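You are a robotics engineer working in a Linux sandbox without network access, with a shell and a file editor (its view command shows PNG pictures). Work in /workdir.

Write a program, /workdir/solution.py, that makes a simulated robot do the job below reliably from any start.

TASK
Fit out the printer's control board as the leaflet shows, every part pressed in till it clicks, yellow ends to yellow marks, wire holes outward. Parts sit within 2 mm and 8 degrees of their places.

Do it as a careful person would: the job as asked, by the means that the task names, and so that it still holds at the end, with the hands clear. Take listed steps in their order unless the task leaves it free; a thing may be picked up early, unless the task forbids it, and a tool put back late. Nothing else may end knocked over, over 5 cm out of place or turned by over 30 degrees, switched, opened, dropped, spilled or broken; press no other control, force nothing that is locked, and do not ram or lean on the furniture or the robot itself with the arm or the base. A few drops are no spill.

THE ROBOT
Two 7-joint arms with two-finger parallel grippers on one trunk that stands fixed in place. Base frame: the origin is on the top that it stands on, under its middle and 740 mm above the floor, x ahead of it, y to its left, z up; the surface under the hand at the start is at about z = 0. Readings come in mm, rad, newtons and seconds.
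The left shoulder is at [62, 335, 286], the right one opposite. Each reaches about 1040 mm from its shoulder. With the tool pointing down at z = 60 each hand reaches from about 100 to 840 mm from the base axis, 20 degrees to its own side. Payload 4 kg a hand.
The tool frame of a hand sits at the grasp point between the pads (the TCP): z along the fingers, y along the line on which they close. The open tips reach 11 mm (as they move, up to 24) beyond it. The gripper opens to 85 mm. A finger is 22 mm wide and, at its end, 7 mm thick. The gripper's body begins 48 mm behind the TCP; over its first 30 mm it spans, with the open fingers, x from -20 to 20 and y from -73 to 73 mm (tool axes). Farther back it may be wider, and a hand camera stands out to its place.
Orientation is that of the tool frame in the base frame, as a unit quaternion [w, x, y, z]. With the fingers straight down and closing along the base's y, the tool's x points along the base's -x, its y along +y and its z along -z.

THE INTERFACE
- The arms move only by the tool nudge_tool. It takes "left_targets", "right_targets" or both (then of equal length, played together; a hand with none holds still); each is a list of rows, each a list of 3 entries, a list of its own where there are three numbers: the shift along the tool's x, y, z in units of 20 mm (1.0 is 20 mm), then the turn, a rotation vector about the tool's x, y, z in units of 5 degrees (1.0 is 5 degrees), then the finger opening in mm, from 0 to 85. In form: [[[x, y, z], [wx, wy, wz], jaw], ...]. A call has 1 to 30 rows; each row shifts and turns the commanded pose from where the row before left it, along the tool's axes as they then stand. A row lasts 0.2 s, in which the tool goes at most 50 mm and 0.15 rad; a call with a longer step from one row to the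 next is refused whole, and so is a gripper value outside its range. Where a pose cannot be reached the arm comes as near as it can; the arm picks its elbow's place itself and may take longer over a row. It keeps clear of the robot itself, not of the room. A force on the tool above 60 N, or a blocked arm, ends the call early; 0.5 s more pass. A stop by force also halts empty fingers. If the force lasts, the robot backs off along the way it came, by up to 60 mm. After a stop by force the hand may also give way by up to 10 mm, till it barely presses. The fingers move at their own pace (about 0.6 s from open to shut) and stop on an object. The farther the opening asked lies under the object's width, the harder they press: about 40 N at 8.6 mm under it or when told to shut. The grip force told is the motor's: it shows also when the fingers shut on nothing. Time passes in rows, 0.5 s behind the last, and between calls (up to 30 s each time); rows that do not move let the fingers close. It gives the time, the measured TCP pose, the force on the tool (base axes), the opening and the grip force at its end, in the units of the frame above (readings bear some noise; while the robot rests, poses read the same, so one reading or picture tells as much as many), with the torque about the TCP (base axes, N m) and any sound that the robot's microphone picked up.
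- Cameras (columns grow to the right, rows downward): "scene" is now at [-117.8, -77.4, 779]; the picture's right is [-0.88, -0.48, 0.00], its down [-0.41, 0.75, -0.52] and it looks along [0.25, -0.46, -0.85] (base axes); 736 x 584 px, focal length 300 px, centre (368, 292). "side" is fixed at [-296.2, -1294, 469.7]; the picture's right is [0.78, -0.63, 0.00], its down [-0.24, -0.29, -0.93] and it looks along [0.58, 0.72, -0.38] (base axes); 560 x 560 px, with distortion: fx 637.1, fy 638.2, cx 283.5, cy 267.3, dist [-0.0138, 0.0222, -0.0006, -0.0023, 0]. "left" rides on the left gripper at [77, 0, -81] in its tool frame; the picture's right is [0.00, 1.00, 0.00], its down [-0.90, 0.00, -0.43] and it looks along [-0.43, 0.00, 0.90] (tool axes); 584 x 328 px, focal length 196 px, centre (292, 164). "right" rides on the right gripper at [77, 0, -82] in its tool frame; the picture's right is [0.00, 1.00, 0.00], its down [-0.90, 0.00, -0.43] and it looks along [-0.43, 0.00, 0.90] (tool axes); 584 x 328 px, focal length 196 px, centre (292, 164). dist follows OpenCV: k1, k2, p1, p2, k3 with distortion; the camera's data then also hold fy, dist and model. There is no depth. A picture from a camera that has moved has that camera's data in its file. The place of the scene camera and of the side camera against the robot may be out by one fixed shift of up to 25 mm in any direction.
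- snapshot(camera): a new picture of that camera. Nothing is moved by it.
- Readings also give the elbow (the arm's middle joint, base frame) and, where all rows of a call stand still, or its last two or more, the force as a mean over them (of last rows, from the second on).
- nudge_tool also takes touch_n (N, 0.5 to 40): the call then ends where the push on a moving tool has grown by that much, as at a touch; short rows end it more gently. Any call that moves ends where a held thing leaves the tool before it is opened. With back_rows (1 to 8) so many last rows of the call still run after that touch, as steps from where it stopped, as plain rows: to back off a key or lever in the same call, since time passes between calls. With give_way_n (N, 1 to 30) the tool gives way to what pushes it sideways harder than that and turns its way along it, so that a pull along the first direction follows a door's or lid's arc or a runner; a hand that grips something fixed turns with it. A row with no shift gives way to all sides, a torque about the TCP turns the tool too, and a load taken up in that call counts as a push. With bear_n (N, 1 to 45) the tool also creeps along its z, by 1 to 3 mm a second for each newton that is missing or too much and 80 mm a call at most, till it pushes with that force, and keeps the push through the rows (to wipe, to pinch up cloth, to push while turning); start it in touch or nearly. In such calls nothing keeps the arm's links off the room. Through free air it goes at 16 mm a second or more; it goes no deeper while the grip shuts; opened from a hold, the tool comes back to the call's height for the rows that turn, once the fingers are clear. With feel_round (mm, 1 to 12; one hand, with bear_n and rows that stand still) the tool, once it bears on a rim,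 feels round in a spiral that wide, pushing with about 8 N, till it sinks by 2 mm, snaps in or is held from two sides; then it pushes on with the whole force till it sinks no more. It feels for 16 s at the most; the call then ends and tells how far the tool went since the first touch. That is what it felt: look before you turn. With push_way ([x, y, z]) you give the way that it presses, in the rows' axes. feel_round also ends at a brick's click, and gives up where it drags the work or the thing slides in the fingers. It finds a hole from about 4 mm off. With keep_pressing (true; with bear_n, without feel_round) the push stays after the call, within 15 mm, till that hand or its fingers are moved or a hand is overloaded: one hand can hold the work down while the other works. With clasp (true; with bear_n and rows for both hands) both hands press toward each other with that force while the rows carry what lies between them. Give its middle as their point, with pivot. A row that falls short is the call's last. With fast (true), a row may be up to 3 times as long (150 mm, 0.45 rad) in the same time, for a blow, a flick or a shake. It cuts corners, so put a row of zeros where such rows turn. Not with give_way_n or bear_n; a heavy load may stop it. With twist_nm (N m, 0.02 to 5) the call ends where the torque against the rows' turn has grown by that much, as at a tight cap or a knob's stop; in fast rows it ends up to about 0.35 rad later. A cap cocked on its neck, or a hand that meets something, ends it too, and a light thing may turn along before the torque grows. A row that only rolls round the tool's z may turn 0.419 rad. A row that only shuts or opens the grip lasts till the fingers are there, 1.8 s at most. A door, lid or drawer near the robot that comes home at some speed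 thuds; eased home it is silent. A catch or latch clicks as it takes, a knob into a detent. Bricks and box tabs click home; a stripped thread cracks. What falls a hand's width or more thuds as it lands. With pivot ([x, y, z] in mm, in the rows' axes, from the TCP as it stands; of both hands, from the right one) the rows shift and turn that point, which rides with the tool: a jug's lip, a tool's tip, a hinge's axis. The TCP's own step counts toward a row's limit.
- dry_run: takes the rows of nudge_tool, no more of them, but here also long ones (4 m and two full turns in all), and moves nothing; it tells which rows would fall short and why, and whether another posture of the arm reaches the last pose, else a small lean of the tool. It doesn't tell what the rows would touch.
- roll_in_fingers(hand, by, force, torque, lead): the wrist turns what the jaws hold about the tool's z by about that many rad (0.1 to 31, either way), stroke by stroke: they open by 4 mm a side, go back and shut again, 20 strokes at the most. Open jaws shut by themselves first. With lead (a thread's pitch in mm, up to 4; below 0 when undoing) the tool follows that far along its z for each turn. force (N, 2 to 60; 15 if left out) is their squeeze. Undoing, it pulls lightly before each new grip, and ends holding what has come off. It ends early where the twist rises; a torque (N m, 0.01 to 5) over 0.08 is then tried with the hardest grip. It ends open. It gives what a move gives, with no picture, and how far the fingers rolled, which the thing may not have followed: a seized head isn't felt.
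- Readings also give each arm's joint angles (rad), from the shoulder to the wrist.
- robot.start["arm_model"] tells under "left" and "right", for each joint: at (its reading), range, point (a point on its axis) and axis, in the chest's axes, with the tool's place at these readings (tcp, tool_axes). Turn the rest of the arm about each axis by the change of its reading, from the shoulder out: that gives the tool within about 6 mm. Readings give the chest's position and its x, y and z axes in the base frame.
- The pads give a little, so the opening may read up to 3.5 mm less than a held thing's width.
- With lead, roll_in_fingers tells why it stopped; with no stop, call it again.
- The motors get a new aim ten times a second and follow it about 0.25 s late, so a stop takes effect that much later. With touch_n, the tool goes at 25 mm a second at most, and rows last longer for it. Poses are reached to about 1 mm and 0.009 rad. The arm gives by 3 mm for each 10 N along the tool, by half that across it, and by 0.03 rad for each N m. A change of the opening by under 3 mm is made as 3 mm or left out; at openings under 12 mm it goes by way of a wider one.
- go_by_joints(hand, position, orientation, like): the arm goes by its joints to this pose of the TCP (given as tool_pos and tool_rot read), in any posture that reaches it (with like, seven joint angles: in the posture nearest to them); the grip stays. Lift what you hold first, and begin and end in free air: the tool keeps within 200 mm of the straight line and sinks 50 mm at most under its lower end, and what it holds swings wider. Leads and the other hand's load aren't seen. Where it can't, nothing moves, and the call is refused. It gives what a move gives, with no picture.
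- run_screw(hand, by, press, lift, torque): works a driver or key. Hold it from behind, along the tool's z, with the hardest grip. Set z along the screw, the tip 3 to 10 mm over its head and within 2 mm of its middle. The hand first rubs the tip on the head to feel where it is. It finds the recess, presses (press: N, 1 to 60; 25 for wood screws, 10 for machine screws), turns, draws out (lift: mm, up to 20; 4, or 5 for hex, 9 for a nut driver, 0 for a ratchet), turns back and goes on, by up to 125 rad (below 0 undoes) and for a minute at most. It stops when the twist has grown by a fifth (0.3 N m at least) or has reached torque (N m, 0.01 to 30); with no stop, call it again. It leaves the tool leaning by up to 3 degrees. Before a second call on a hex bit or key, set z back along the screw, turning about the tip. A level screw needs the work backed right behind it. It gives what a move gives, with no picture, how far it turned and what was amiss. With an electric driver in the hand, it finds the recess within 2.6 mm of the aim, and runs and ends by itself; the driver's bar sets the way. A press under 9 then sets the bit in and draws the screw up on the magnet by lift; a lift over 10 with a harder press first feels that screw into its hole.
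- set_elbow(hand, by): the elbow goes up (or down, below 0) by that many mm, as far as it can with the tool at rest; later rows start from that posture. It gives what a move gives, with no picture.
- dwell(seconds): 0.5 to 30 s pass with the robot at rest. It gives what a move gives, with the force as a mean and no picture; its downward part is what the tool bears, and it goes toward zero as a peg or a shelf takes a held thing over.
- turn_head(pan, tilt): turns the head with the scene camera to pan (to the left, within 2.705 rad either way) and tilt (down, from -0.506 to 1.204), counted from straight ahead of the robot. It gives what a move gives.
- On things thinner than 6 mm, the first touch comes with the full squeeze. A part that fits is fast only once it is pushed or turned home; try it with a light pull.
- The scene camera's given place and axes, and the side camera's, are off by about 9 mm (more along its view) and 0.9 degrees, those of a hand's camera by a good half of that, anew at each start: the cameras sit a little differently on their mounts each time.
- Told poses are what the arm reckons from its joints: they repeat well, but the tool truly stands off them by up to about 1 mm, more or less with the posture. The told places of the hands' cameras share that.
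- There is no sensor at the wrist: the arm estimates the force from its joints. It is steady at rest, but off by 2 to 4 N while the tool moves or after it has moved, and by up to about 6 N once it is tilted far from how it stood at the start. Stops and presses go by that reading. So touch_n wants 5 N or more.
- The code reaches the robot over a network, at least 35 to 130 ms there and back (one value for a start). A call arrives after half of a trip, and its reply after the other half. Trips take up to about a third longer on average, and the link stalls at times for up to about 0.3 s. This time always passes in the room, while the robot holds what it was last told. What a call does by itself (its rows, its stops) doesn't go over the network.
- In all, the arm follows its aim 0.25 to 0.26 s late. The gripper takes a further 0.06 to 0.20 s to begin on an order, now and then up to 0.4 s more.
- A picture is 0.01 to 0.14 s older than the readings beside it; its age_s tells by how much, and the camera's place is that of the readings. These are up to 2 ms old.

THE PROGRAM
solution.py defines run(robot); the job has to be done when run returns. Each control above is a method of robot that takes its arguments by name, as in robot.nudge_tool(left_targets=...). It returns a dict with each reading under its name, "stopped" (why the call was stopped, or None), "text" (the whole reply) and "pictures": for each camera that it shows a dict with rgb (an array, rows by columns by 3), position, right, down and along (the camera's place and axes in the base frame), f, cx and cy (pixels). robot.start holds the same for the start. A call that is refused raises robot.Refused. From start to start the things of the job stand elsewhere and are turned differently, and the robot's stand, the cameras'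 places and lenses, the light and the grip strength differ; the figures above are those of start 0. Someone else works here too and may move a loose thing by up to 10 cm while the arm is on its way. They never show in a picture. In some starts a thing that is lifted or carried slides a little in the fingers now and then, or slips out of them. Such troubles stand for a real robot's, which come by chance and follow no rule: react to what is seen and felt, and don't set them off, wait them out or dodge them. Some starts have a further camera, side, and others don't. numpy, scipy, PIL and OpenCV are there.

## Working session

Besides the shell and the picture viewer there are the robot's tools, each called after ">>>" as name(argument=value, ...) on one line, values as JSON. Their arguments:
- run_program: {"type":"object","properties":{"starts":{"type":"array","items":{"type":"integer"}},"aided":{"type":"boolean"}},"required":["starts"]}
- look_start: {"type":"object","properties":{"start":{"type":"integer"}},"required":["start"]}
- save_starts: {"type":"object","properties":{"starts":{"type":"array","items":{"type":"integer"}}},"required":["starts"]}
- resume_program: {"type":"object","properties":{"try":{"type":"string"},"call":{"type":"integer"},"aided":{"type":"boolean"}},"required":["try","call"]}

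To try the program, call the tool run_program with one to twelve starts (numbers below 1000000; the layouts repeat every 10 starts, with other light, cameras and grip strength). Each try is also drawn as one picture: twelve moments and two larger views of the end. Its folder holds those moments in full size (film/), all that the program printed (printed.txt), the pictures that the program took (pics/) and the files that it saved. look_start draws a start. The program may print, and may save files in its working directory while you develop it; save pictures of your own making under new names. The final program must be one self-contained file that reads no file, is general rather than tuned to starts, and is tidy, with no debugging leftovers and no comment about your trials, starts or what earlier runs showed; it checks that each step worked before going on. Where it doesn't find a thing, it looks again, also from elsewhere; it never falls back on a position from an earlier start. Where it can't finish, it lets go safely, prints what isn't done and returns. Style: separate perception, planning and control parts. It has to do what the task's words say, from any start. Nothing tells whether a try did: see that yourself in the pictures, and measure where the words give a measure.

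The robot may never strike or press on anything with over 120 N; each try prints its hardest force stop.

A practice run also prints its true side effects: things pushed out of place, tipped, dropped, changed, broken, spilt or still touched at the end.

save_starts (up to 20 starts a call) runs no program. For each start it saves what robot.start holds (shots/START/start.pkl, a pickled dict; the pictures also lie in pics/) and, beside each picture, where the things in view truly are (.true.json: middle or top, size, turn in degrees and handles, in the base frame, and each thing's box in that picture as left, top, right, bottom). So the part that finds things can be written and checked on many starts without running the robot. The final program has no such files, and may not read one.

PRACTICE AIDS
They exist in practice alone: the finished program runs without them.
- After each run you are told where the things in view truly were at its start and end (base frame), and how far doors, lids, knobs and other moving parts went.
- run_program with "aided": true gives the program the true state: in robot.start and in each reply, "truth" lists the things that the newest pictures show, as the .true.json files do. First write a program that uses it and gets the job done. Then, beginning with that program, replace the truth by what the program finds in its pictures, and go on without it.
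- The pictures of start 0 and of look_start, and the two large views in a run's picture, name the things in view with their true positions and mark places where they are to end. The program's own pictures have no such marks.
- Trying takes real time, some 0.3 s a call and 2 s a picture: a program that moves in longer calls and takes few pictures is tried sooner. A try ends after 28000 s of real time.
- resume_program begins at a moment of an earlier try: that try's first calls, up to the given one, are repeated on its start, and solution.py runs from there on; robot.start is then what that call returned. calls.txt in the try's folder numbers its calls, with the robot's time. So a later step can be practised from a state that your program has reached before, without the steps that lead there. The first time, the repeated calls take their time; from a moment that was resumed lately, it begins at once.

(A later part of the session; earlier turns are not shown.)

```bash
cd /workdir; cat src/e_scene.py src/e_things.py
```

```text
# ======================================================================================
# Perception: the bench top, the furniture, the holders and the board
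# ======================================================================================

STEP = 4.0
XS, YS = np.arange(-100, 640, STEP), np.arange(-1100, 1100, STEP)
GRID = np.dstack([*np.meshgrid(XS, YS), np.zeros((len(YS), len(XS)))])
BOARD_HEIGHT, FURNITURE_TOP, WORK_SPAN = 25.6, 275.0, 540.0


def from_above(view, mask, z=0.0):
    """A mask laid onto the level plane at height z; zero where the picture doesn't show that plane."""
    points = GRID + z * EZ
    pixels = view.project(points).astype(np.float32)
    pixels[apply(inverse(view.camera), points)[..., 2] < 20] = -9
    return cv2.remap((mask * view.free).astype(np.float32), pixels, None, cv2.INTER_LINEAR)


def votes(views, test, z):
    """For each cell of the plane, the share of the views of it in which its colour passes the test."""
    passed = sum(from_above(view, test(view.rgb), z) for view in views)
    return passed / (sum(from_above(view, 1, z) for view in views) + 0.1)


def cover(view, outlines, margin=0):
    """Mask of what convex things, given by their corners, cover in the picture."""
    mask = np.zeros(view.rgb.shape[:2], np.uint8)
    for corners in outlines:
        if apply(inverse(view.camera), corners)[:, 2].max() > 5:
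            cv2.fillConvexPoly(mask, cv2.convexHull(np.rint(view.project(corners).clip(-3e4, 3e4)).astype(np.int32)), 1)
    return grown(mask, margin)


def grown(mask, margin):
    return cv2.dilate(mask.astype(np.uint8), np.ones((2 * margin + 1,) * 2, np.uint8)) > 0


def opened(mask, size):
    return ndimage.binary_opening(mask, np.ones((size, size), bool))


def colourfulness(rgb):
    return np.ptp(rgb, axis=-1) / (rgb.mean(-1) + 0.25)


def is_board_green(rgb):
    return (rgb[..., 1] > 1.3 * rgb[..., 0]) & (rgb[..., 1] > 1.1 * rgb[..., 2])


def is_pink(rgb):
    r, g, b = np.moveaxis(rgb, -1, 0)
    return (r > 1.3 * g) & (r < 2.3 * g) & (b > 1.03 * g) & (r > 1.12 * b)


def is_white(rgb):
    return (rgb.min(-1) > 1.3) & (rgb[..., 2] < 1.1 * rgb[..., 0])


def bare_top(view):
    """Mask of the bare bench top: the even grey that runs on from the open zone before the robot."""
    soft = smooth(view.rgb, 1.0)
    level = np.log(soft + 0.1)
    slope = np.hypot(cv2.Sobel(level, cv2.CV_32F, 1, 0), cv2.Sobel(level, cv2.CV_32F, 0, 1)).max(-1) / 8
    grey = (colourfulness(soft) < 0.18) & (view.free > 0)
    if not grey.any():
        return grey
    even = grey & (slope < max(0.018, 2.6 * np.median(slope[grey])))
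    count, labels = cv2.connectedComponents(opened(even, 3).astype(np.uint8), connectivity=4)
    keep = np.bincount(labels[in_open_zone(view)], minlength=count) > 300
    keep[0] = False
    return grown(keep[labels], 1) & grey


def board_outline(views, yaws):
    """Where the circuit board's green lies best in the views, as a pose that may be off by half a turn."""
    green, white = votes(views, is_board_green, BOARD_HEIGHT), votes(views, is_white, BOARD_HEIGHT)
    around = np.dstack([*np.meshgrid(*[np.arange(-38, 39) * STEP] * 2), np.zeros((77, 77))])
    best = (-np.inf, None)
    for yaw in yaws:
        beyond = (np.abs(apply(turn(EZ, -yaw), around)) - BOARD.high[0])[..., :2].max(-1)
        inside, ring = ((m / m.sum()).astype(np.float32) for m in (beyond < 0, (beyond > 0) & (beyond < 24)))
        score = cv2.filter2D(green, -1, inside - ring) - cv2.filter2D(white, -1, ring)
        cell = np.unravel_index(score.argmax(), score.shape)
        best = max(best, (score[cell], shift(GRID[cell] + BOARD_HEIGHT * EZ) @ turn(EZ, yaw)), key=lambda b: b[0])
    return best[1] if best[0] > 0.25 else None


def find_board(views):
    """The board's pose from far views of the whole bench, or None."""
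    outline = board_outline(views, range(0, 180, 4))
    if outline is None:
        return None
    view = max(views, key=lambda v: (v.shows(apply(outline, BOARD.outline)).sum(), -np.linalg.norm((v.camera - outline)[:3, 3])))
    outline = board_outline([view], [np.degrees(untwist(outline)[5])]) if len(views) > 1 else outline
    fits = [fit_pose(BOARD, at, [view], [2, 1, 0.5], held_near(at, 8, (1, 1, 4)), true_colours=True)
            for at in (outline, outline @ turn(EZ, 180))]
    return min(fits, key=lambda fit: fit[2][0].cost() / fit[2][0].trust.sum())[0]


def calibrate(views, board, board_doubt):
    """From views of the board by one hand: its camera's mount, the board's pose and the camera's blur."""
    seen = []
    for view in views:
        start = board_outline([view], [np.degrees(untwist(board)[5])])
        if start is None or apart(start, board)[0] > 45:
            start = board
        at, info, _ = fit_pose(BOARD, start, [view], [3, 1.5, 0.7, 0], held_near(start, 15, (1, 1, 2)))
        spread = np.linalg.inv(info / 4 + 1e-6 * np.eye(6)) + np.diag([0.3] * 3 + [0.002] * 3) ** 2
        seen.append((view, at, np.linalg.cholesky(np.linalg.inv(spread)).T))
    level = shift(*board[:2, 3], BOARD_HEIGHT) @ turn(EZ, np.degrees(untwist(board)[5]))
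    doubts = np.r_[8, 8, 8, 0.01, 0.01, 0.01, board_doubt, board_doubt, 0.6, 0.003, 0.003, board_doubt / 150]

    def misfit(x):
        mount, at = CAMERA_MOUNT @ twist(x[:6]), level @ twist(x[6:])
        return np.concatenate([x / doubts] + [weight @ untwist(inverse(view.tool @ mount @ inverse(view.camera) @ fit) @ at)
                                              for view, fit, weight in seen])
    x = least_squares(misfit, np.zeros(12), x_scale=doubts, loss='soft_l1', f_scale=3).x

    def blur_cost(blur):
        return sum(Comparison(replace(view, blur=blur), view.window(apply(at, BOARD.outline), 4), [(BOARD, at)]).cost()
                   for view, at, _ in seen[:2])
    return CAMERA_MOUNT @ twist(x[:6]), level @ twist(x[6:]), min((0.45, 0.6, 0.8, 1.0, 1.25, 1.6), key=blur_cost)


def find_holders(views):
    """Poses of the pink parts holders."""
    pink = opened(votes(views, is_pink, HOLDER.high[0, 2]) > 0.55, 3)
    count, labels, stats, _ = cv2.connectedComponentsWithStats(grown(pink, 1).astype(np.uint8))
    holders = []
    for label in range(1, count):
        if stats[label, cv2.CC_STAT_AREA] * STEP ** 2 > 8000:
            (x, y), (w, h), angle = cv2.minAreaRect(GRID[(labels == label) & pink][:, :2].astype(np.float32))
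            at = shift(x, y, 0) @ turn(EZ, angle + 90 * (w > h))
            near = [view for view in views if view.shows(apply(at, HOLDER.outline)).sum() >= 3]
            holders.append(fit_pose(HOLDER, at, near, [3, 1.5, 0.7], held_near(at, (8, 8, 0.3), (0.1, 0.1, 5)))[0])
    return holders


class TopMap:
    """Which cells of the bench top have been seen bare, and where furniture stands on the rest."""

    def __init__(self):
        self.seen, self.bare, self.white = np.zeros((3, *GRID.shape[:2]), bool)

    def add(self, view, bare):
        self.seen |= from_above(view, 1) > 0.9
        self.bare |= from_above(view, bare) > 0.9
        self.white |= from_above(view, is_white(view.rgb)) > 0.5

    def spots(self, middle):
        """Points near the middle with bare top all round them."""
        near = (GRID[..., 0] > 40) & (GRID[..., 0] < 460) & (np.abs(GRID[..., 1] - middle) < 420)
        return GRID[::6, ::6][(~grown(~self.bare, 6) & near)[::6, ::6]][:, :2]

    def unseen(self, middle):
        """Points of the work area that no view has shown."""
        near = (GRID[..., 0] > OPEN_ZONE[0]) & (GRID[..., 0] < 480) & (np.abs(GRID[..., 1] - middle) < WORK_SPAN)
        return GRID[opened(~self.seen & near, 3)]

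    def furniture(self, low_things):
        """Upright blocks, and slopes for white sheets that lean back, on all that is not bare or known to be low."""
        unknown = ~self.bare & (GRID[..., 0] > OPEN_ZONE[1] - 40)
        unknown[unknown] = low_things.clearance(np.c_[GRID[unknown], np.zeros(unknown.sum())] + (0, 0, 4, 0)) > 6
        unknown[:, -9:] = True
        first = opened(unknown, 9).argmax(1)
        front = XS[first]
        white = np.take_along_axis(self.white, np.minimum(first[:, None] + np.arange(1, 6), len(XS) - 1), 1).mean(1) > 0.3
        labels, count = ndimage.label(ndimage.median_filter(white, 21))
        upright, solids = np.ones(len(YS), bool), Solids()
        for rows in (np.flatnonzero(labels == label + 1) for label in range(count)):
            foot = self._foot_line(YS[rows], front[rows]) if len(rows) * STEP > 280 else None
            if foot:
                at, half = foot
                upright[rows] = False
                solids += Solids.block((0, -half, 0), (160, half, 320), at @ turn(EY, 30))
                solids += Solids.block((150, -half, 0), (320, half, FURNITURE_TOP), at)
        start = 0
        for row in range(1, len(YS) + 1):
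            if row == len(YS) or upright[row] != upright[start] or np.ptp(front[start:row + 1]) > 2 * STEP:
                if upright[start]:
                    solids += Solids.block((front[start:row].min() - 8, YS[start] - STEP, 0), (900, YS[row - 1] + STEP, FURNITURE_TOP))
                start = row
        return solids

    @staticmethod
    def _foot_line(ys, xs):
        slope, offset = theilslopes(xs, ys)[:2]
        on_line = np.abs(xs - offset - slope * ys) < 8
        if on_line.mean() < 0.6:
            return None
        first, last = ys[on_line][[0, -1]]
        middle = (first + last) / 2
        return shift(offset + slope * middle, middle, 0) @ turn(EZ, -np.degrees(np.arctan(slope))), (last - first) / 2 + 14


# ======================================================================================
# Perception: the parts
# ======================================================================================

HUE_LIMITS = (12, 36, 70, 175, 246, 325)
RED, ORANGE, YELLOW, GREEN, BLUE, PURPLE, WHITE = range(7)
USUAL_HUES = {
    STEPPER: [(0, 15, 8, 0, 62, 12, 3), (0, 6, 3, 0, 13, 75, 3)],
    EXTRUDER: [(1, 36, 56, 0, 0, 6, 1), (0, 12, 10, 0, 2, 73, 3)],
    FUSE_20: [(0, 3, 92, 0, 0, 0, 5)], FUSE_15: [(0, 0, 0, 0, 90, 0, 10)], FUSE_10: [(88, 2, 0, 0, 0, 0, 10)],
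    RELAY: [(0, 1, 1, 0, 1, 0, 97)], RADIO: [(0, 5, 15, 0, 42, 1, 37), (0, 10, 10, 0, 70, 1, 9)],
    NARROW: [(0, 0, 0, 97, 0, 0, 3)], WIDE: [(2, 96, 0, 0, 0, 0, 2)], BRIDGE: [(2, 97, 0, 0, 0, 0, 1)],
}
LONGEST_SMALL_PART = 75.0


@dataclass
class Blob:
    """A coloured patch in a view: its pixels, the box round it on the bench and its share of each hue."""
    view: View
    pixels: np.ndarray
    pose: np.ndarray
    size: np.ndarray
    hues: np.ndarray
    whole: bool

    @property
    def distance(self):
        """From the camera; a blob that is cut off counts as a far one."""
        return np.linalg.norm((self.view.camera - self.pose)[:3, 3]) + 500 * (not self.whole)

    def share_in(self, mask):
        return mask[self.pixels[:, 1], self.pixels[:, 0]].mean()

    def likeness(self, kind):
        """From 0 to 1."""
        if (kind is BRIDGE) != (self.size[1] > LONGEST_SMALL_PART) and (self.whole or kind is not BRIDGE):
            return 0.0
        return max(np.sqrt(self.hues * usual / 100).sum() for usual in USUAL_HUES[kind])


def hue_classes(view, bare):
    """For each pixel its hue; -1 for grey and for the holders' pink."""
    soft = smooth(view.rgb, 0.6)
    angle = cv2.cvtColor(soft, cv2.COLOR_RGB2HSV)[..., 0]
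    hue = np.digitize(angle, HUE_LIMITS) % 6
    hue[(angle > 312) & (angle < 354) & (soft[..., 0] < 2.5 * soft[..., 1])] = -1
    top = fill_in(soft, bare + np.float32(1e-4), 10).mean(-1)
    white = soft.min(-1) > 1.3 * np.maximum(top, 0.75)
    return np.where(colourfulness(soft) > 0.27, hue, np.where(white, WHITE, -1))


def find_blobs(view, bare, board, holders, hidden):
    """Patches of the size of a part that lie amid the bare top, the holders and the board."""
    hue = hue_classes(view, bare)
    on_holder = cover(view, [apply(at, HOLDER.outline) for at in holders], 3)
    on_board = cover(view, apply(board, np.vstack([BOARD.corners, PLATE.corners[1:]])), 2)
    hue[on_holder & (hue == RED) & (view.rgb[..., 0] < np.maximum(2.5 * view.rgb[..., 1], 0.7))] = -1
    hue[grown(on_board, 3) & (hue == GREEN) & (view.rgb[..., 1] < 1.0)] = -1
    usable = (view.free > 0) & ~on_board & ~hidden
    coloured = opened((hue >= 0) & usable, 2)
    fans = grown(opened(hue == ORANGE, 4), int(17 * view.f / view.camera[2, 3])) & (view.rgb.max(-1) < 0.5) & usable
    ground = bare | on_holder | on_board | cover(view, apply(board, PLATE.corners))
    cut = grown(np.pad(view.free[1:-1, 1:-1], 1) == 0, 1)
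    count, labels, stats, _ = cv2.connectedComponentsWithStats(grown(coloured | fans, 1).astype(np.uint8))
    blobs = []
    for label in range(1, count):
        x, y, w, h, _ = stats[label]
        window = np.array([max(x - 12, 0), max(y - 12, 0), x + w + 12, y + h + 12])
        patch = crop(labels, window) == label
        pixels = np.argwhere(patch & crop(coloured, window))[:, ::-1] + window[:2]
        ring = grown(patch, 10) & ~grown(patch, 4) & (crop(view.free, window) > 0)
        if len(pixels) < 12 or crop(ground, window)[ring].sum() <= 0.45 * ring.sum():
            continue
        (x, y), size, angle = cv2.minAreaRect(view.on_plane(pixels, 9)[:, :2].astype(np.float32))
        hues = np.bincount(hue[pixels[:, 1], pixels[:, 0]], minlength=7) / len(pixels)
        if min(size) > 3.5 and 9 < max(size) < (260 if hues[ORANGE] > 0.7 else LONGEST_SMALL_PART):
            blobs.append(Blob(view, pixels, shift(x, y, 9) @ turn(EZ, angle + 90 * (size[0] > size[1])), np.sort(size), hues,
                              not cut[pixels[:, 1], pixels[:, 0]].any()))
    return blobs


def crossing(blobs):
    """Where the lines of sight to the blobs meet, kept near the bench top."""
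    matrix, vector = np.diag([1e-4, 1e-4, 0.03]), np.diag([1e-4, 1e-4, 0.03]) @ blobs[0].pose[:3, 3]
    for blob in blobs:
        eye = blob.view.camera[:3, 3]
        way = unit(blob.pose[:3, 3] - eye)
        across = (np.eye(3) - np.outer(way, way)) * (1 if blob.whole else 0.05)
        matrix, vector = matrix + across, vector + across @ eye
    return np.linalg.solve(matrix, vector)


class Patch:
    """A window of a view round a part, with how much better each material suits a pixel than the ground."""

    def __init__(self, view, outline):
        self.view, self.window = view, view.window(outline, 5)
        image, free = crop(view.rgb, self.window), crop(view.free, self.window)
        ground = fill_in(image, crop(view.ground, self.window) * free + np.float32(1e-6), 3)

        def misfit(expected):
            return np.log1p(((image - expected) ** 2).sum(-1) / 0.3 ** 2) * free
        self.empty = misfit(ground)
        gains = np.array([self.empty - misfit(nearest_shade(image, m)) - 0.1 for m in MATERIAL.values()], np.float32)
        gains[MATERIAL['any']] = gains[1:].max(0) / 2
        self.gains = np.pad(gains, ((0, 0), (1, 1), (1, 1)))

    def scores(self, shape, at, offsets):
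        """How well the shape suits the window at a pose, moved by each of the offsets."""
        ids, table = draw(self.view, self.window, [(shape, at)])
        rows, columns = np.nonzero(ids)
        du, dv = np.rint(self.view.project(at[:3, 3] + offsets) - self.view.project(at[:3, 3])).astype(int).T[..., None]
        h, w = self.gains.shape[1:]
        return self.gains[table[ids[rows, columns], 2].astype(int), (rows + dv + 1).clip(0, h - 1), (columns + du + 1).clip(0, w - 1)].sum(1)


@dataclass
class Reading:
    """A part's kind and pose as read from views, the share of the picture's misfit that it explains, and its cost."""
    kind: Kind
    pose: np.ndarray
    explained: float
    cost: float


def with_ground(view, centre, radius):
    """The view with a mask of the pixels that may show what a part lies on."""
    soft = smooth(view.rgb, 0.6)
    pink = (soft[..., 0] > soft[..., 2]) & (soft[..., 2] > soft[..., 1]) & (soft[..., 0] < 2.5 * soft[..., 1])
    usual = np.median(crop(soft, view.window(centre + 1.6 * radius * (2 * CORNER_BITS - 1), 3)).mean(-1))
    odd = ((colourfulness(soft) > 0.27) & ~pink) | (soft.min(-1) > 1.35 * max(usual, 0.75))
    margin = int(3 * view.f / np.linalg.norm(view.camera[:3, 3] - centre) + view.blur)
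    return replace(view, ground=np.float32(~grown(opened(odd, 2), margin)))


def same_pose(kind, a, b, mm=5, degrees=25):
    gaps = [apart(a @ shift(kind.middle), b @ turn(EZ, half) @ shift(kind.middle)) for half in (0, 180)[:1 + kind.reversible]]
    return any(gap[0] < mm and gap[1] < degrees for gap in gaps)


def about_middle(kind, at, mm, degrees):
    return held_near(at, mm, degrees, kind.middle)


def read_part(kind, at, patches, softens, prior):
    views, windows = [p.view for p in patches], [p.window for p in patches]
    at, _, seen = fit_pose(kind.shape, at, views, softens, prior, windows=windows, true_colours=True)
    cost = sum(c.cost() + (p.empty * (1 - c.trust)).sum() * 0.3 for c, p in zip(seen, patches))
    near = [c.cover[..., c.materials >= 0].sum(-1) > 0.02 for c in seen]
    left = sum((np.log1p(c.error / 0.3 ** 2) * c.trust)[mask].sum() for c, mask in zip(seen, near))
    before = sum((p.empty * c.trust)[mask].sum() for c, p, mask in zip(seen, patches, near))
    return Reading(kind, at, 1 - left / (before + 5), cost)


def resting(kind, at, levels):
    """The pose laid flat on one of the levels, if it nearly rests there."""
    rest = max(kind.rests, key=lambda r: r[2, :3] @ at[2, :3])
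    if rest[2, :3] @ at[2, :3] < np.cos(np.radians(9)):
        return None
    flat = pose(Rotation.align_vectors([EZ], [at[:3, :3] @ rest[2, :3]])[0].as_matrix() @ at[:3, :3])
    middle, flat = apply(at, kind.middle), kind.set_down(flat)
    height = middle[2] - apply(flat, kind.middle)[2]
    level = min(levels, key=lambda z: abs(z - height))
    return shift(middle[0], middle[1], level) @ flat if abs(level - height) < 3.5 else None


def guesses(kind, centre, blob, leaning):
    """Poses in which a part may lie at a place."""
    yaws = range(0, 360, 15)
    if kind is BRIDGE:
        across = np.degrees(untwist(blob.pose)[5])
        return [shift(*centre[:2], 0) @ turn(EZ, across + off - np.degrees(np.arctan2(-rest[0, 1], rest[1, 1]))) @ rest
                for rest in kind.rests if abs(rest[2, 1]) < 0.2 for off in (-12, -6, 0, 6, 12, 168, 174, 180, 186, 192)]
    poses = [turn(EZ, yaw) @ rest for rest in kind.rests for yaw in yaws[:12 if kind.reversible and abs(rest[2, 2]) > 0.9 else 24]]
    if leaning:
        poses += [kind.set_down(pose(rot)) for rot in Rotation.random(700, random_state=1).as_matrix()]
    return [shift(*centre[:2], leaning * max(0, centre[2] - apply(at, kind.middle)[2])) @ at for at in poses]


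def recognise(blobs, kinds, levels, leaning):
    """Readings of the part that the blobs show from several sides, the best first."""
    centre, widest = crossing(blobs), max(blobs, key=lambda blob: (blob.whole, -blob.size[1]))
    half = np.r_[widest.size / 2 + 22, 26] if kinds == [BRIDGE] else np.array([1, 1, 0.8]) * max(19, widest.size[1] / 2 + 4)
    reach = 18 if kinds == [BRIDGE] else 4.5 + max(0, widest.size[1] - 30) / 2
    outline = apply(shift(centre) @ pose(widest.pose[:3, :3]), half * (2 * CORNER_BITS - 1))
    patches = [Patch(with_ground(blob.view, centre, half[1]), outline) for blob in blobs]
    steps = np.linspace(-reach, reach, 7 if reach < 7 else 11)
    offsets = np.array([(x, y, 0) for x in steps for y in steps])
    rough = []
    for kind in kinds:
        for at in guesses(kind, centre, widest, leaning):
            scores = sum(patch.scores(kind.shape, at, offsets) for patch in patches[:3])
            rough.append((scores.max(), kind, shift(offsets[scores.argmax()]) @ at))
    readings, tried = [], []
    for _, kind, at in sorted(rough, key=lambda guess: -guess[0]):
        if not any(kind is other and same_pose(kind, at, start, 8, 24) for other, start in tried):
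            tried.append((kind, at))
            readings.append(read_part(kind, at, patches, [1.8, 0.9], about_middle(kind, at, (6, 6, 4), 12)))
            if len(tried) == 7 + 5 * leaning:
                break
    best = min(readings, key=lambda reading: reading.cost)
    turned = [best.pose @ shift(best.kind.middle) @ turn(EZ, a) @ shift(-best.kind.middle) for a in (180, 90, 270)]
    for at in turned[best.kind.reversible:3 if best.kind in (NARROW, RADIO, RELAY) else 1]:
        readings.append(read_part(best.kind, at, patches, [1.5, 0.9], about_middle(best.kind, at, 3, 6)))
    final = []
    for reading in sorted(readings, key=lambda r: r.cost):
        if len(final) < 3 and not any(r.kind is reading.kind and same_pose(r.kind, r.pose, reading.pose) for r in final):
            final.append(polish(reading, patches, levels, leaning))
    return sorted(final, key=lambda reading: reading.cost)


def polish(reading, patches, levels, leaning):
    """The reading fitted finely: flat on a level if that suits the pictures about as well."""
    kind = reading.kind
    free = read_part(kind, reading.pose, patches, [0.5, 0], about_middle(kind, reading.pose, 4, 8))
    flat = resting(kind, free.pose, levels)
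    if flat is not None:
        flat = read_part(kind, flat, patches, [0.5, 0], about_middle(kind, flat, (4, 4, 0.3), (0.2, 0.2, 8)))
        if not leaning or flat.cost < 1.12 * free.cost:
            return flat
    return replace(free, cost=free.cost * (1.03 if leaning else 1.2))


def confirm(kind, at, view):
    """The reading of a part from one near view, close to where it was found before."""
    centre = apply(at, kind.middle)
    patch = Patch(with_ground(view, centre, kind.shape.radius), apply(at, kind.shape.outline + 3 * (2 * CORNER_BITS - 1)))
    return read_part(kind, at, [patch], [1.5, 0.6, 0], about_middle(kind, at, (1, 1, 0.3), (0.2, 0.2, 1.5)))


def without(view, outlines, margin=2):
    """The view with what these convex things cover left out."""
    return replace(view, free=view.free * ~cover(view, outlines, margin))


def locate_board(board, view, round_place, doubt):
    """The board's pose from one near view, fitted round one place on it."""
    window = view.window(apply(board, round_place + (70, 70, 10) * (2 * CORNER_BITS - 1)), 0)
    prior = held_near(board, (doubt, doubt, 1.0), (0.1, 0.1, doubt / 4), round_place)
    softens = [3, 1.5, 0.6, 0] if doubt > 3 else [1, 0]
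    return fit_pose(BOARD, board, [view], softens, prior, windows=[window])[0]


def read_against(kind, shape, at, view, board, softens, prior):
    """The reading of a part from one view in which the board may lie behind it."""
    window = view.window(apply(at, shape.outline + 5 * (2 * CORNER_BITS - 1)), 6)
    scenery = [(PLATE, board), (BOARD, board)]
    at, _, seen = fit_pose(shape, at, [view], softens, prior, [scenery], [window], true_colours=True)
    if not seen:
        return Reading(kind, at, 0.0, np.inf)
    own = (seen[0].table[seen[0].ids, 0] == len(scenery)) * seen[0].trust
    return Reading(kind, at, 1 - (np.log1p(seen[0].error / 0.3 ** 2) * own).sum() / (own.sum() + 1e-3), seen[0].cost())


def read_in_hand(kind, handle, held, view, board):
    """The reading of a held part, in the tool frame. The pads leave it free to slide and to turn between them."""
    at = view.tool @ held
    prior = held_near(at, (2, 0.4, 2), (0.7, 6, 0.7), handle.middle, view.tool[:3, :3])
    reading = read_against(kind, kind.shape, at, view, board, [2.5, 1.2, 0.5, 0], prior)
    return replace(reading, pose=inverse(view.tool) @ reading.pose)


def read_in_seat(kind, goal, view, board):
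    """The reading of a part that should sit in its seat; it may stand higher or askew."""
    return read_against(kind, kind.body, goal, view, board, [2, 1, 0], held_near(goal, (0.4, 0.4, 3), (2, 2, 1)))
```

```bash
cd /workdir; cat src/f_plan.py src/g_grasp.py
```

```text
# ======================================================================================
# Planning: the arms, the room they move in, and ways through it
# ======================================================================================

HANDS = ('left', 'right')
PAD_WIDTH, PAD_LENGTH, PAD_THICK = 22.0, 37.5, 7.0
CLUTTER_TOP = 62.0
HEAD_POST = np.array([(0, 0, 20, 58)] + [(x, 0, 88, 40) for x in (-90, -60, -30, 0, 25, 48)]
                     + [(0, 0, z, 27) for z in range(115, 800, 30)], float)


def finger_balls(gap):
    """One finger with its links as balls (x, y, z, radius) in the tool frame."""
    y, z = gap / 2, tip_reach(gap)
    across = np.linspace(-11, 11, 7)
    balls = [(x, y + dy, z, 0) for x in across for dy in (0.8, PAD_THICK)]
    balls += [(x, y + dy, z - back, 0) for x in (-11, 11) for dy in (0.8, PAD_THICK) for back in (5, 10, 16, 23, 30, 37)]
    for side in (-1, 1):
        balls += [(5 * side, y + 7, z - 24, 6), (6 * side, y + 11, z - 34, 7), (12 * side, y + 7.5, z - 46, 8),
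                  (9 * side, y + 25, z - 51, 8), (9 * side, 52 + y / 4, -62, 11), (9 * side, 50, -85, 14)]
    return np.array(balls)


def hand_balls(gap):
    finger = finger_balls(gap)
    body = [(0, y, -69, 22) for y in (-24, 0, 24)] + [(0, 0, z, 43) for z in (-112, -145)]
    body += [(x, y, z, 13) for x, z in ((88, -84), (68, -95)) for y in (-11, 11)] + [(48, 0, -112, 16)]
    body += [(52, y, -166, 22) for y in (-26, 0, 26)] + [(0, 0, z, 45) for z in (-185, -225, -265, -309)]
    return np.vstack([finger, finger * (1, -1, 1, 1), body])


def placed(balls, at):
    """Balls carried by one pose or by a stack of poses."""
    centres = balls[:, :3] @ np.swapaxes(at[..., :3, :3], -1, -2) + at[..., None, :3, 3]
    return np.concatenate([centres, np.broadcast_to(balls[:, 3:], centres.shape[:-1] + (1,))], -1)


class Solids:
    """Turned boxes, for asking how far balls keep clear of them."""

    def __init__(self, items=()):
        self.items = list(items)
        self.to_box = np.array([inverse(at) for at, _ in self.items], np.float32).reshape(-1, 4, 4)
        self.half = np.array([half for _, half in self.items], np.float32).reshape(-1, 3)

    def __add__(self, other):
        return Solids(self.items + other.items)

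    @staticmethod
    def block(low, high, at=np.eye(4)):
        low, high = np.asarray(low, float), np.asarray(high, float)
        return Solids([(at @ shift((low + high) / 2), (high - low) / 2)])

    @staticmethod
    def of(shape, at):
        return Solids((at @ shift((low + high) / 2), (high - low) / 2)
                      for low, high in zip(shape.low, shape.high) if min(high - low) > 0.8)

    def corners(self):
        return np.array([apply(at, (2 * CORNER_BITS - 1) * half) for at, half in self.items]).reshape(-1, 8, 3)

    def near(self, point, distance):
        if not self.items:
            return self
        return Solids(itertools.compress(self.items, self._distances(np.array([point]), slice(None))[0] < distance))

    def _distances(self, points, which):
        to_box = self.to_box[which]
        local = (points.astype(np.float32) @ to_box[:, :3, :3].reshape(-1, 3).T).reshape(len(points), -1, 3)
        out = np.abs(local + to_box[:, :3, 3]) - self.half[which]
        x, y, z = np.moveaxis(out, -1, 0)
        inside = np.minimum(np.maximum(np.maximum(x, y), z), 0)
        return np.sqrt(np.maximum(x, 0) ** 2 + np.maximum(y, 0) ** 2 + np.maximum(z, 0) ** 2) + inside

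    def clearance(self, balls, enough=40.0):
        """For each ball the gap to the nearest box, up to `enough`."""
        flat = balls.reshape(-1, 4)
        out = np.full(len(flat), enough)
        if self.items and len(flat):
            middle = (flat[:, :3].min(0) + flat[:, :3].max(0)) / 2
            span = (np.linalg.norm(flat[:, :3] - middle, axis=1) + flat[:, 3]).max()
            near = self._distances(middle[None], slice(None))[0] < span + enough
            for i in range(0, len(flat) if near.any() else 0, 4000):
                part = flat[i:i + 4000]
                out[i:i + 4000] = np.minimum(self._distances(part[:, :3], near).min(1) - part[:, 3], enough)
        return out.reshape(balls.shape[:-1])


def ball_gaps(a, b):
    """Least gap between the sets of balls a[..., n, 4] and b[..., m, 4]."""
    d = a[..., :, None, :3] - b[..., None, :, :3]
    return (np.sqrt((d * d).sum(-1)) - a[..., :, None, 3] - b[..., None, :, 3]).min((-1, -2))


class Chain:
    """Kinematics of one arm, from the robot's own model of it."""

    SWIVELS = np.radians([-70, -50, -32, -15, 0, 15, 32, 50, 70])

    def __init__(self, model, chest):
        points = np.vstack([model['point'], model['tcp']]).astype(float)
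        axes, tool = np.array(model['axis'], float), np.array(model['tool_axes']).T
        for i, angle in enumerate(model['at']):
            rot = Rotation.from_rotvec(-unit(axes[i]) * angle).as_matrix()
            points[i + 1:] = (points[i + 1:] - points[i]) @ rot.T + points[i]
            axes[i + 1:], tool = axes[i + 1:] @ rot.T, rot @ tool
        self.points, self.axes, self.tool = points + chest, np.round(axes), np.round(tool)
        self.limits = np.array(model['range'])
        self.shoulder = np.r_[self.points[0, :2], self.points[1, 2]]
        self.upper, self.fore, self.wrist = np.diff(self.points[1::2, 2])
        self.column = np.array([(*self.shoulder[:2], z, 47) for z in range(0, 150, 21)]
                               + [(*self.shoulder[:2], z, 58) for z in (185, 235, 286)], float)
        self._cross = [np.cross(np.eye(3), axis) for axis in self.axes]

    def forward(self, q):
        """Joint points, joint axes and tool poses for a stack of postures."""
        q = np.atleast_2d(q)
        rot, points, axes = np.tile(np.eye(3), (len(q), 1, 1)), [np.tile(self.points[0], (len(q), 1))], []
        for i, k in enumerate(self._cross):
            axes.append(rot @ self.axes[i])
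            rot = rot @ (np.eye(3) + np.sin(q[:, i, None, None]) * k + (1 - np.cos(q[:, i, None, None])) * (k @ k))
            points.append(points[-1] + rot @ (self.points[i + 1] - self.points[i]))
        tools = np.tile(np.eye(4), (len(q), 1, 1))
        tools[:, :3, :3], tools[:, :3, 3] = rot @ self.tool, points[-1]
        return np.stack(points, 1), np.stack(axes, 1), tools

    def refine(self, q, goal, rounds=3):
        """Nearby postures that reach the goal, and which of them do."""
        q = np.atleast_2d(q)
        for i in range(rounds + 1):
            points, axes, tools = self.forward(q)
            spin = goal[..., :3, :3] @ np.swapaxes(tools[:, :3, :3], 1, 2)
            miss = np.c_[(goal[..., :3, 3] - points[:, 7]) / 300, Rotation.from_matrix(spin).as_rotvec()]
            if i < rounds:
                j = np.concatenate([np.cross(axes, points[:, 7:] - points[:, :7]) / 300, axes], 2)
                q = q + (j @ np.linalg.solve(np.swapaxes(j, 1, 2) @ j + 1e-4 * np.eye(6), miss[..., None]))[..., 0]
        return q, np.abs(miss).max(1) < 0.004

    def slack(self, q):
        """Distance of each posture from the nearest joint limit, or from a stretched elbow."""
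        return np.minimum(np.minimum(q - self.limits[:, 0], self.limits[:, 1] - q).min(-1), q[..., 3] - 0.2)

    def wrist_slack(self, tools):
        """How far the wrist stays inside its range of distances from the shoulder."""
        d = np.linalg.norm(tools[..., :3, 3] - self.wrist * tools[..., :3, 2] - self.shoulder, axis=-1)
        return np.minimum(d - 264, self.upper + self.fore - 12 - d)

    def in_range(self, points):
        return np.abs(np.linalg.norm(points[:, :2] - self.shoulder[:2], axis=1) - 410) < 290

    def postures(self, goal):
        """Elbow-up postures for a tool pose."""
        if self.wrist_slack(goal) < 0:
            return np.zeros((0, 7))
        line = goal[:3, 3] - self.wrist * goal[:3, 2] - self.shoulder
        d, n = np.linalg.norm(line), unit(line)
        up = unit(EZ - n[2] * n)
        along = (self.upper ** 2 - self.fore ** 2 + d * d) / (2 * d)
        elbow = along * n + np.sqrt(self.upper ** 2 - along ** 2) * (
            np.cos(self.SWIVELS)[:, None] * up + np.sin(self.SWIVELS)[:, None] * np.cross(n, up))
        upper, fore = elbow / self.upper, (line - elbow) / self.fore
        hinge = np.cross(upper, fore)
        hinge /= np.linalg.norm(hinge, axis=1, keepdims=True)
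        shoulder, forearm = (np.stack([np.cross(hinge, z), hinge, z], 2) for z in (upper, fore))
        wrist = np.swapaxes(forearm, 1, 2) @ goal[:3, :3] @ self.tool.T

        def zyz(m, s):
            return np.c_[np.arctan2(s * m[:, 1, 2], s * m[:, 0, 2]), s * np.arccos(np.clip(m[:, 2, 2], -1, 1)),
                         np.arctan2(s * m[:, 2, 1], -s * m[:, 2, 0])]
        bend = np.arccos((upper * fore).sum(1))
        q = np.vstack([np.c_[zyz(shoulder, a), bend, zyz(wrist, b)] for a in (1, -1) for b in (1, -1)])
        q = q * self.axes.sum(1)
        q = q[(self.slack(q) > 0) & (np.abs(q[:, 2]) < 2.0)]
        if len(q):
            q, reached = self.refine(q, goal)
            q = q[reached & (self.slack(q) > 0.05)]
        return q

    def split(self, start, goal):
        """Postures on the straight way in joint space, between which the tool strays little."""
        q = np.linspace(start, goal, 9)
        at = self.forward(q)[0][:, 7]
        stray = np.linalg.norm(at - np.linspace(at[0], at[-1], 9), axis=1).max()
        if stray < 110 and at[:, 2].min() > at[[0, -1], 2].min() - 25 and np.abs(goal - start).max() < 2.6:
            return [goal]
        via = max(q[[4, 3, 5]], key=lambda posture: min(self.bend(posture), 0.2))
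        return self.split(start, via) + self.split(via, goal)

    @staticmethod
    def bend(q):
        """How far shoulder and wrist are from straight, where a pose no longer tells the posture."""
        return np.minimum(np.abs(q[..., 1]), np.abs(q[..., 5]))

    def link_balls(self, points):
        """Upper arm and forearm as balls, for a stack of joint points."""
        balls = [np.c_[points[:, a] + s * (points[:, b] - points[:, a]), np.full(len(points), r)]
                 for a, b, s, r in [(1, 3, s, 54) for s in (.25, .42, .6, .8)] + [(1, 3, 1, 66)]
                 + [(3, 5, s, 50) for s in (.2, .4, .6, .8)] + [(3, 5, 1, 58)]]
        return np.stack(balls, 1)


class Motion:
    """Ways for one arm past the furniture, the things on the bench, the robot's body and the other arm."""

    random = np.random.default_rng(0)

    def __init__(self, chain, furniture, clutter, other_arm, gap, load=None):
        self.chain, self.furniture, self.clutter, self.other = chain, furniture, clutter, other_arm
        hand = hand_balls(gap)
        tips = np.array([(x, s * (gap / 2 + 3.5), tip_reach(gap) - back, 8)
                         for x in (-6, 6) for s in (-1, 1) for back in (4, 16, 30)])
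        self.hand = np.vstack([hand[hand[:, 3] > 7], tips] + ([] if load is None else [load]))

    def arm_room(self, q):
        """Least gap of the upper arm and forearm to anything."""
        points, _, tools = self.chain.forward(q)
        links = self.chain.link_balls(points)
        hand = placed(self.hand[self.hand[:, 2] > -250], tools)
        return np.min([self.furniture.clearance(links).min(1), (links[..., 2] - links[..., 3]).min(1) - 50,
                       ball_gaps(links, self.other), ball_gaps(links[:, 6:], self.chain.column),
                       ball_gaps(hand, links[:, :3])], axis=0)

    def hand_room(self, tools, low=False):
        """Least gap of the hand; unless it works `low`, it has to stay above all that lies on the bench."""
        hand = placed(self.hand, np.asarray(tools))
        height = (hand[..., 2] - hand[..., 3]).min(1)
        below = np.minimum(height, self.clutter.clearance(hand).min(1)) if low else height - CLUTTER_TOP
        return np.min([self.furniture.clearance(hand).min(1), ball_gaps(hand, self.other),
                       ball_gaps(hand, self.chain.column), below], axis=0)

    def room(self, q):
        return np.minimum(self.arm_room(q), self.hand_room(self.chain.forward(q)[2]))

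    def ranked(self, goal, q_now, margin=10):
        """Postures for a pose, the best first."""
        q = self.chain.postures(goal)
        if not len(q):
            return q
        room = self.arm_room(q)
        cost = (0.25 * np.abs(q - q_now).sum(1) - self.chain.forward(q)[0][:, 3, 2] / 80 - room / 40
                + 10 * np.maximum(0, 0.35 - self.chain.slack(q)) + 4 * np.maximum(0, 0.35 - self.chain.bend(q)))
        return q[np.argsort(cost)][room[np.argsort(cost)] > margin]

    def follow(self, q, tools):
        """The posture at the end of a list of tool poses, or None where the arm can't keep up."""
        out, least = [q], min(0.03, self.chain.slack(q) - 0.03)
        for tool in tools:
            q, reached = self.chain.refine(q, tool)
            if not reached[0] or self.chain.slack(q)[0] < least or np.abs(q[0] - out[-1]).max() > 0.6:
                return None
            out.append(q[0])
        return out[-1] if self.arm_room(np.array(out[1:])).min() > 3 else None

    def line_free(self, a, b, margin=10):
        """Whether the hand can go straight from a to b, never much nearer to things than at its ends."""
        tools = np.array([a] + straight(a, b, 8))
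        room = self.hand_room(tools, low=True)
        away = 2.5 * np.arange(len(tools))
        need = np.minimum(margin, np.minimum(room[0] - 1.5 + away, room[-1] - 1.5 + away[::-1]))
        return bool((room >= need).all())

    def way_out(self, tool, q):
        """A pose above the clutter that the hand reaches in a straight line, with its posture."""
        if self.hand_room([tool])[0] > 18:
            return tool, q
        ways = [EZ, unit(EZ - tool[:3, 2]), -tool[:3, 2]]
        ways += [unit(EZ + slope * turn(EZ, a)[:3, 0]) for slope in (0.5, 1.5) for a in range(0, 360, 45)]
        lengths = np.arange(10, 190, 10)
        for need in (22, 12):
            for way in ways:
                ends = np.array([shift(way * length) @ tool for length in lengths])
                free = ends[self.hand_room(ends) > need]
                if len(free) and self.line_free(tool, free[0]):
                    end = self.follow(q, straight(tool, free[0]))
                    if end is not None:
                        return free[0], end
        return None

    def plan(self, tool, q, goal):
        """Legs from here to the goal: ('line', pose) or ('swing', postures). None if there is no way."""
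        mm, degrees = apart(tool, goal)
        if mm < 280 and degrees < 50 and self.line_free(tool, goal):
            end = self.follow(q, straight(tool, goal))
            if end is not None and (self.chain.slack(end) > 0.15 or mm + degrees < 40):
                return [('line', goal)]
        leave = self.way_out(tool, q)
        for posture in self.ranked(goal, q)[:6] if leave else ():
            arrive = self.way_out(goal, posture)
            route = arrive and self.route(leave[1], arrive[1])
            if route:
                return [('line', leave[0])] * (leave[0] is not tool) + [('swing', route), ('line', goal)]
        return None

    def _open(self, a, b, needs):
        """Whether the straight way between two postures is free; less room is asked near its given ends."""
        q = np.linspace(a, b, int(np.abs(b - a).max() / 0.06) + 2)
        need = np.min([room + 60 * np.abs(q - end).max(1) for end, room in needs] + [np.full(len(q), 25)], axis=0)
        return bool((self.room(q[::4]) >= need[::4]).all() and (self.room(q) >= need).all())

    def route(self, start, goal):
        """Postures from start to goal with free straight ways between them, or None."""
        needs = [(q, min(room, 25) - 8) for q, room in zip((start, goal), self.room(np.array([start, goal])))]
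        if self._open(start, goal, needs):
            return [goal]
        trees = [[(start, None)], [(goal, None)]]
        for attempt in range(160):
            spread = 0.15 + attempt / 120
            q = start + self.random.uniform(0, 1) * (goal - start) + self.random.normal(0, spread, 7)
            if attempt < 4:
                q = (start + goal) / 2 - (0, 0.12 * (attempt + 1), 0, 0, 0, 0, 0)
            q = np.clip(q, self.chain.limits[:, 0] + 0.1, self.chain.limits[:, 1] - 0.1)
            if self.chain.slack(q) < 0.05 or self.chain.bend(q) < 0.12 or self.room(q)[0] < 28:
                continue
            links = []
            for tree in trees:
                nearest = sorted(tree, key=lambda node: np.abs(node[0] - q).sum())[:2]
                parent = next((node for node in nearest if self._open(node[0], q, needs)), None)
                if parent is not None:
                    tree.append((q, parent))
                    links.append(parent)
            if len(links) == 2:
                halves = [[], []]
                for half, node in zip(halves, links):
                    while node is not None:
                        half.append(node[0])
                        node = node[1]
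                return (halves[0][::-1] + [q] + halves[1])[1:]
        return None


# ======================================================================================
# Planning: grasps
# ======================================================================================

CELL = 0.4
ACROSS, ALONG = np.arange(-17, 17.01, CELL), np.arange(-8, 24, CELL)
BOX_EDGES = np.array([(a, b) for a in range(8) for b in range(a) if a ^ b in (1, 2, 4)])
APPROACHES = np.arange(0, 360, 4)
MOST_TILT = 70


def grip_frame(handle, approach):
    """Tool axes at the handle's middle, in the part's frame."""
    y = np.eye(3)[handle.axis]
    z = turn(y, approach)[:3, :3] @ (EX if handle.axis == 2 else -EZ)
    return pose(np.c_[np.cross(y, z), y, z], handle.middle)


def sections(corners, near, far):
    """Outlines (x, z) of what boxes have between y = near and y = far."""
    a, b = corners[:, BOX_EDGES[:, 0]], corners[:, BOX_EDGES[:, 1]]
    run = b[..., 1] - a[..., 1]
    cuts = np.sort((np.array([near, far]) - a[..., 1:2]) / np.where(np.abs(run) < 1e-6, 1e-6, run)[..., None])
    inside = (cuts[..., 1] > 0) & (cuts[..., 0] < 1)
    points = (a[:, :, None] + np.clip(cuts, 0, 1)[..., None] * (b - a)[:, :, None])[..., ::2]
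    return [cv2.convexHull(p[keep].reshape(-1, 2).astype(np.float32))[:, 0] for p, keep in zip(points, inside) if keep.any()]


class PadMap:
    """For one way of closing, maps over the pad's place: its middle line ACROSS and its tip ALONG the tool."""

    ORIGIN = np.array([ACROSS[0] - 16, ALONG[0] - 42])
    SIZE = (int((np.ptp(ALONG) + 47) / CELL), int((np.ptp(ACROSS) + 32) / CELL))
    PAD = (int(PAD_WIDTH / CELL), int(PAD_LENGTH / CELL))

    @classmethod
    def paint(cls, outlines, approach):
        image = np.zeros(cls.SIZE, np.uint8)
        rot = turn(EY, -approach)[:3:2, :3:2]
        for outline in outlines:
            points = (outline @ rot.T - cls.ORIGIN) / CELL * 8
            cv2.fillConvexPoly(image, np.rint(points).astype(np.int32), 1, cv2.LINE_8, 3)
        return image

    @classmethod
    def _cut(cls, image):
        left, top = np.rint((np.array([ACROSS[0], ALONG[0]]) - cls.ORIGIN) / CELL).astype(int)
        return image[top:top + len(ALONG), left:left + len(ACROSS)]

    @classmethod
    def clearance(cls, outlines, approach):
        distance = cv2.distanceTransform(1 - cls.paint(outlines, approach), cv2.DIST_L2, 3) * CELL
        kernel = np.ones(cls.PAD[::-1], np.uint8)
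        return np.minimum(cls._cut(cv2.erode(distance, kernel, anchor=(cls.PAD[0] // 2, cls.PAD[1] - 1))), 4.0)

    @classmethod
    def sums(cls, image):
        anchor = (cls.PAD[0] // 2, cls.PAD[1] - 1)
        return cls._cut(cv2.boxFilter(image.astype(np.float32), -1, cls.PAD, anchor=anchor, normalize=False)) * CELL ** 2


def finger_outlines(handle, corners, opening, first=0.4):
    """Outlines of the boxes (corners in the part's frame) that lie in the way of either finger."""
    corners = apply(inverse(grip_frame(handle, 0)), corners)
    near, far = handle.width / 2 + first, handle.width / 2 + opening + PAD_THICK + 0.8
    return sections(corners, near, far) + sections(corners, -far, -near)


@dataclass
class Grasp:
    """Where the tool is in the part's frame when the fingers hold it."""
    handle: Handle
    tool: np.ndarray
    cost: float
    margins: tuple = ()

    def flipped(self):
        return Grasp(self.handle, self.tool @ turn(EZ, 180), self.cost, self.margins)


@functools.lru_cache(maxsize=None)
def hold_cost(kind, handle, approach):
    """How poorly the pads would hold, for each of their places."""
    frame = inverse(grip_frame(handle, 0))
    face = sections(apply(frame, np.where(CORNER_BITS, handle.high, handle.low))[None], -1, 1)
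    image = PadMap.paint(face, approach)
    area = PadMap.sums(image)
    own = PadMap.clearance(finger_outlines(handle, kind.shape.corners, 3), approach)
    cost = 60 / (area + 1) + 0.02 * np.abs(ACROSS) + margin_cost(own + 0.3)
    return np.where(area > 9, cost, np.inf).astype(np.float16)


def margin_cost(margin):
    return np.where(margin > 0.5, 1.5 * np.maximum(2.2 - margin, 0) ** 2 - 0.05 * margin + 0.2, np.inf)


def tilt_of(tool):
    return np.degrees(np.arccos(np.clip(-tool[..., 2, 2], -1, 1)))


def grasps(kind, ends, seating=False):
    """The grasps that suit a part at all of the ends, best first. An end is (pose, solids, opening)."""
    found = []
    for handle in kind.handles:
        lever = np.linalg.norm((handle.middle - kind.weight_at)[:2])
        if seating and lever > 20:
            continue
        tilts = np.array([[tilt_of(at @ grip_frame(handle, a)) for a in APPROACHES] for at, _, _ in ends])
        usable = np.flatnonzero(tilts.max(0) <= MOST_TILT)
        if not len(usable):
            continue
        outlines = [finger_outlines(handle, apply(inverse(at), solids.near(apply(at, handle.middle), 60).corners()), opening, -0.5)
                    for at, solids, opening in ends]
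        for i in usable:
            margins = [PadMap.clearance(o, APPROACHES[i]) for o in outlines]
            cost = hold_cost(kind, handle, APPROACHES[i]) + sum(margin_cost(m) for m in margins)
            row, column = np.unravel_index(cost.argmin(), cost.shape)
            if np.isfinite(cost[row, column]):
                tool = grip_frame(handle, APPROACHES[i]) @ shift(ACROSS[column], 0, ALONG[row] - tip_reach(handle.width))
                found.append(Grasp(handle, tool, cost[row, column] + lever / 80 + ((tilts[:, i] / 60) ** 2).sum(),
                                   tuple(m[row, column] for m in margins)))
    return sorted(found, key=lambda grasp: grasp.cost)
```

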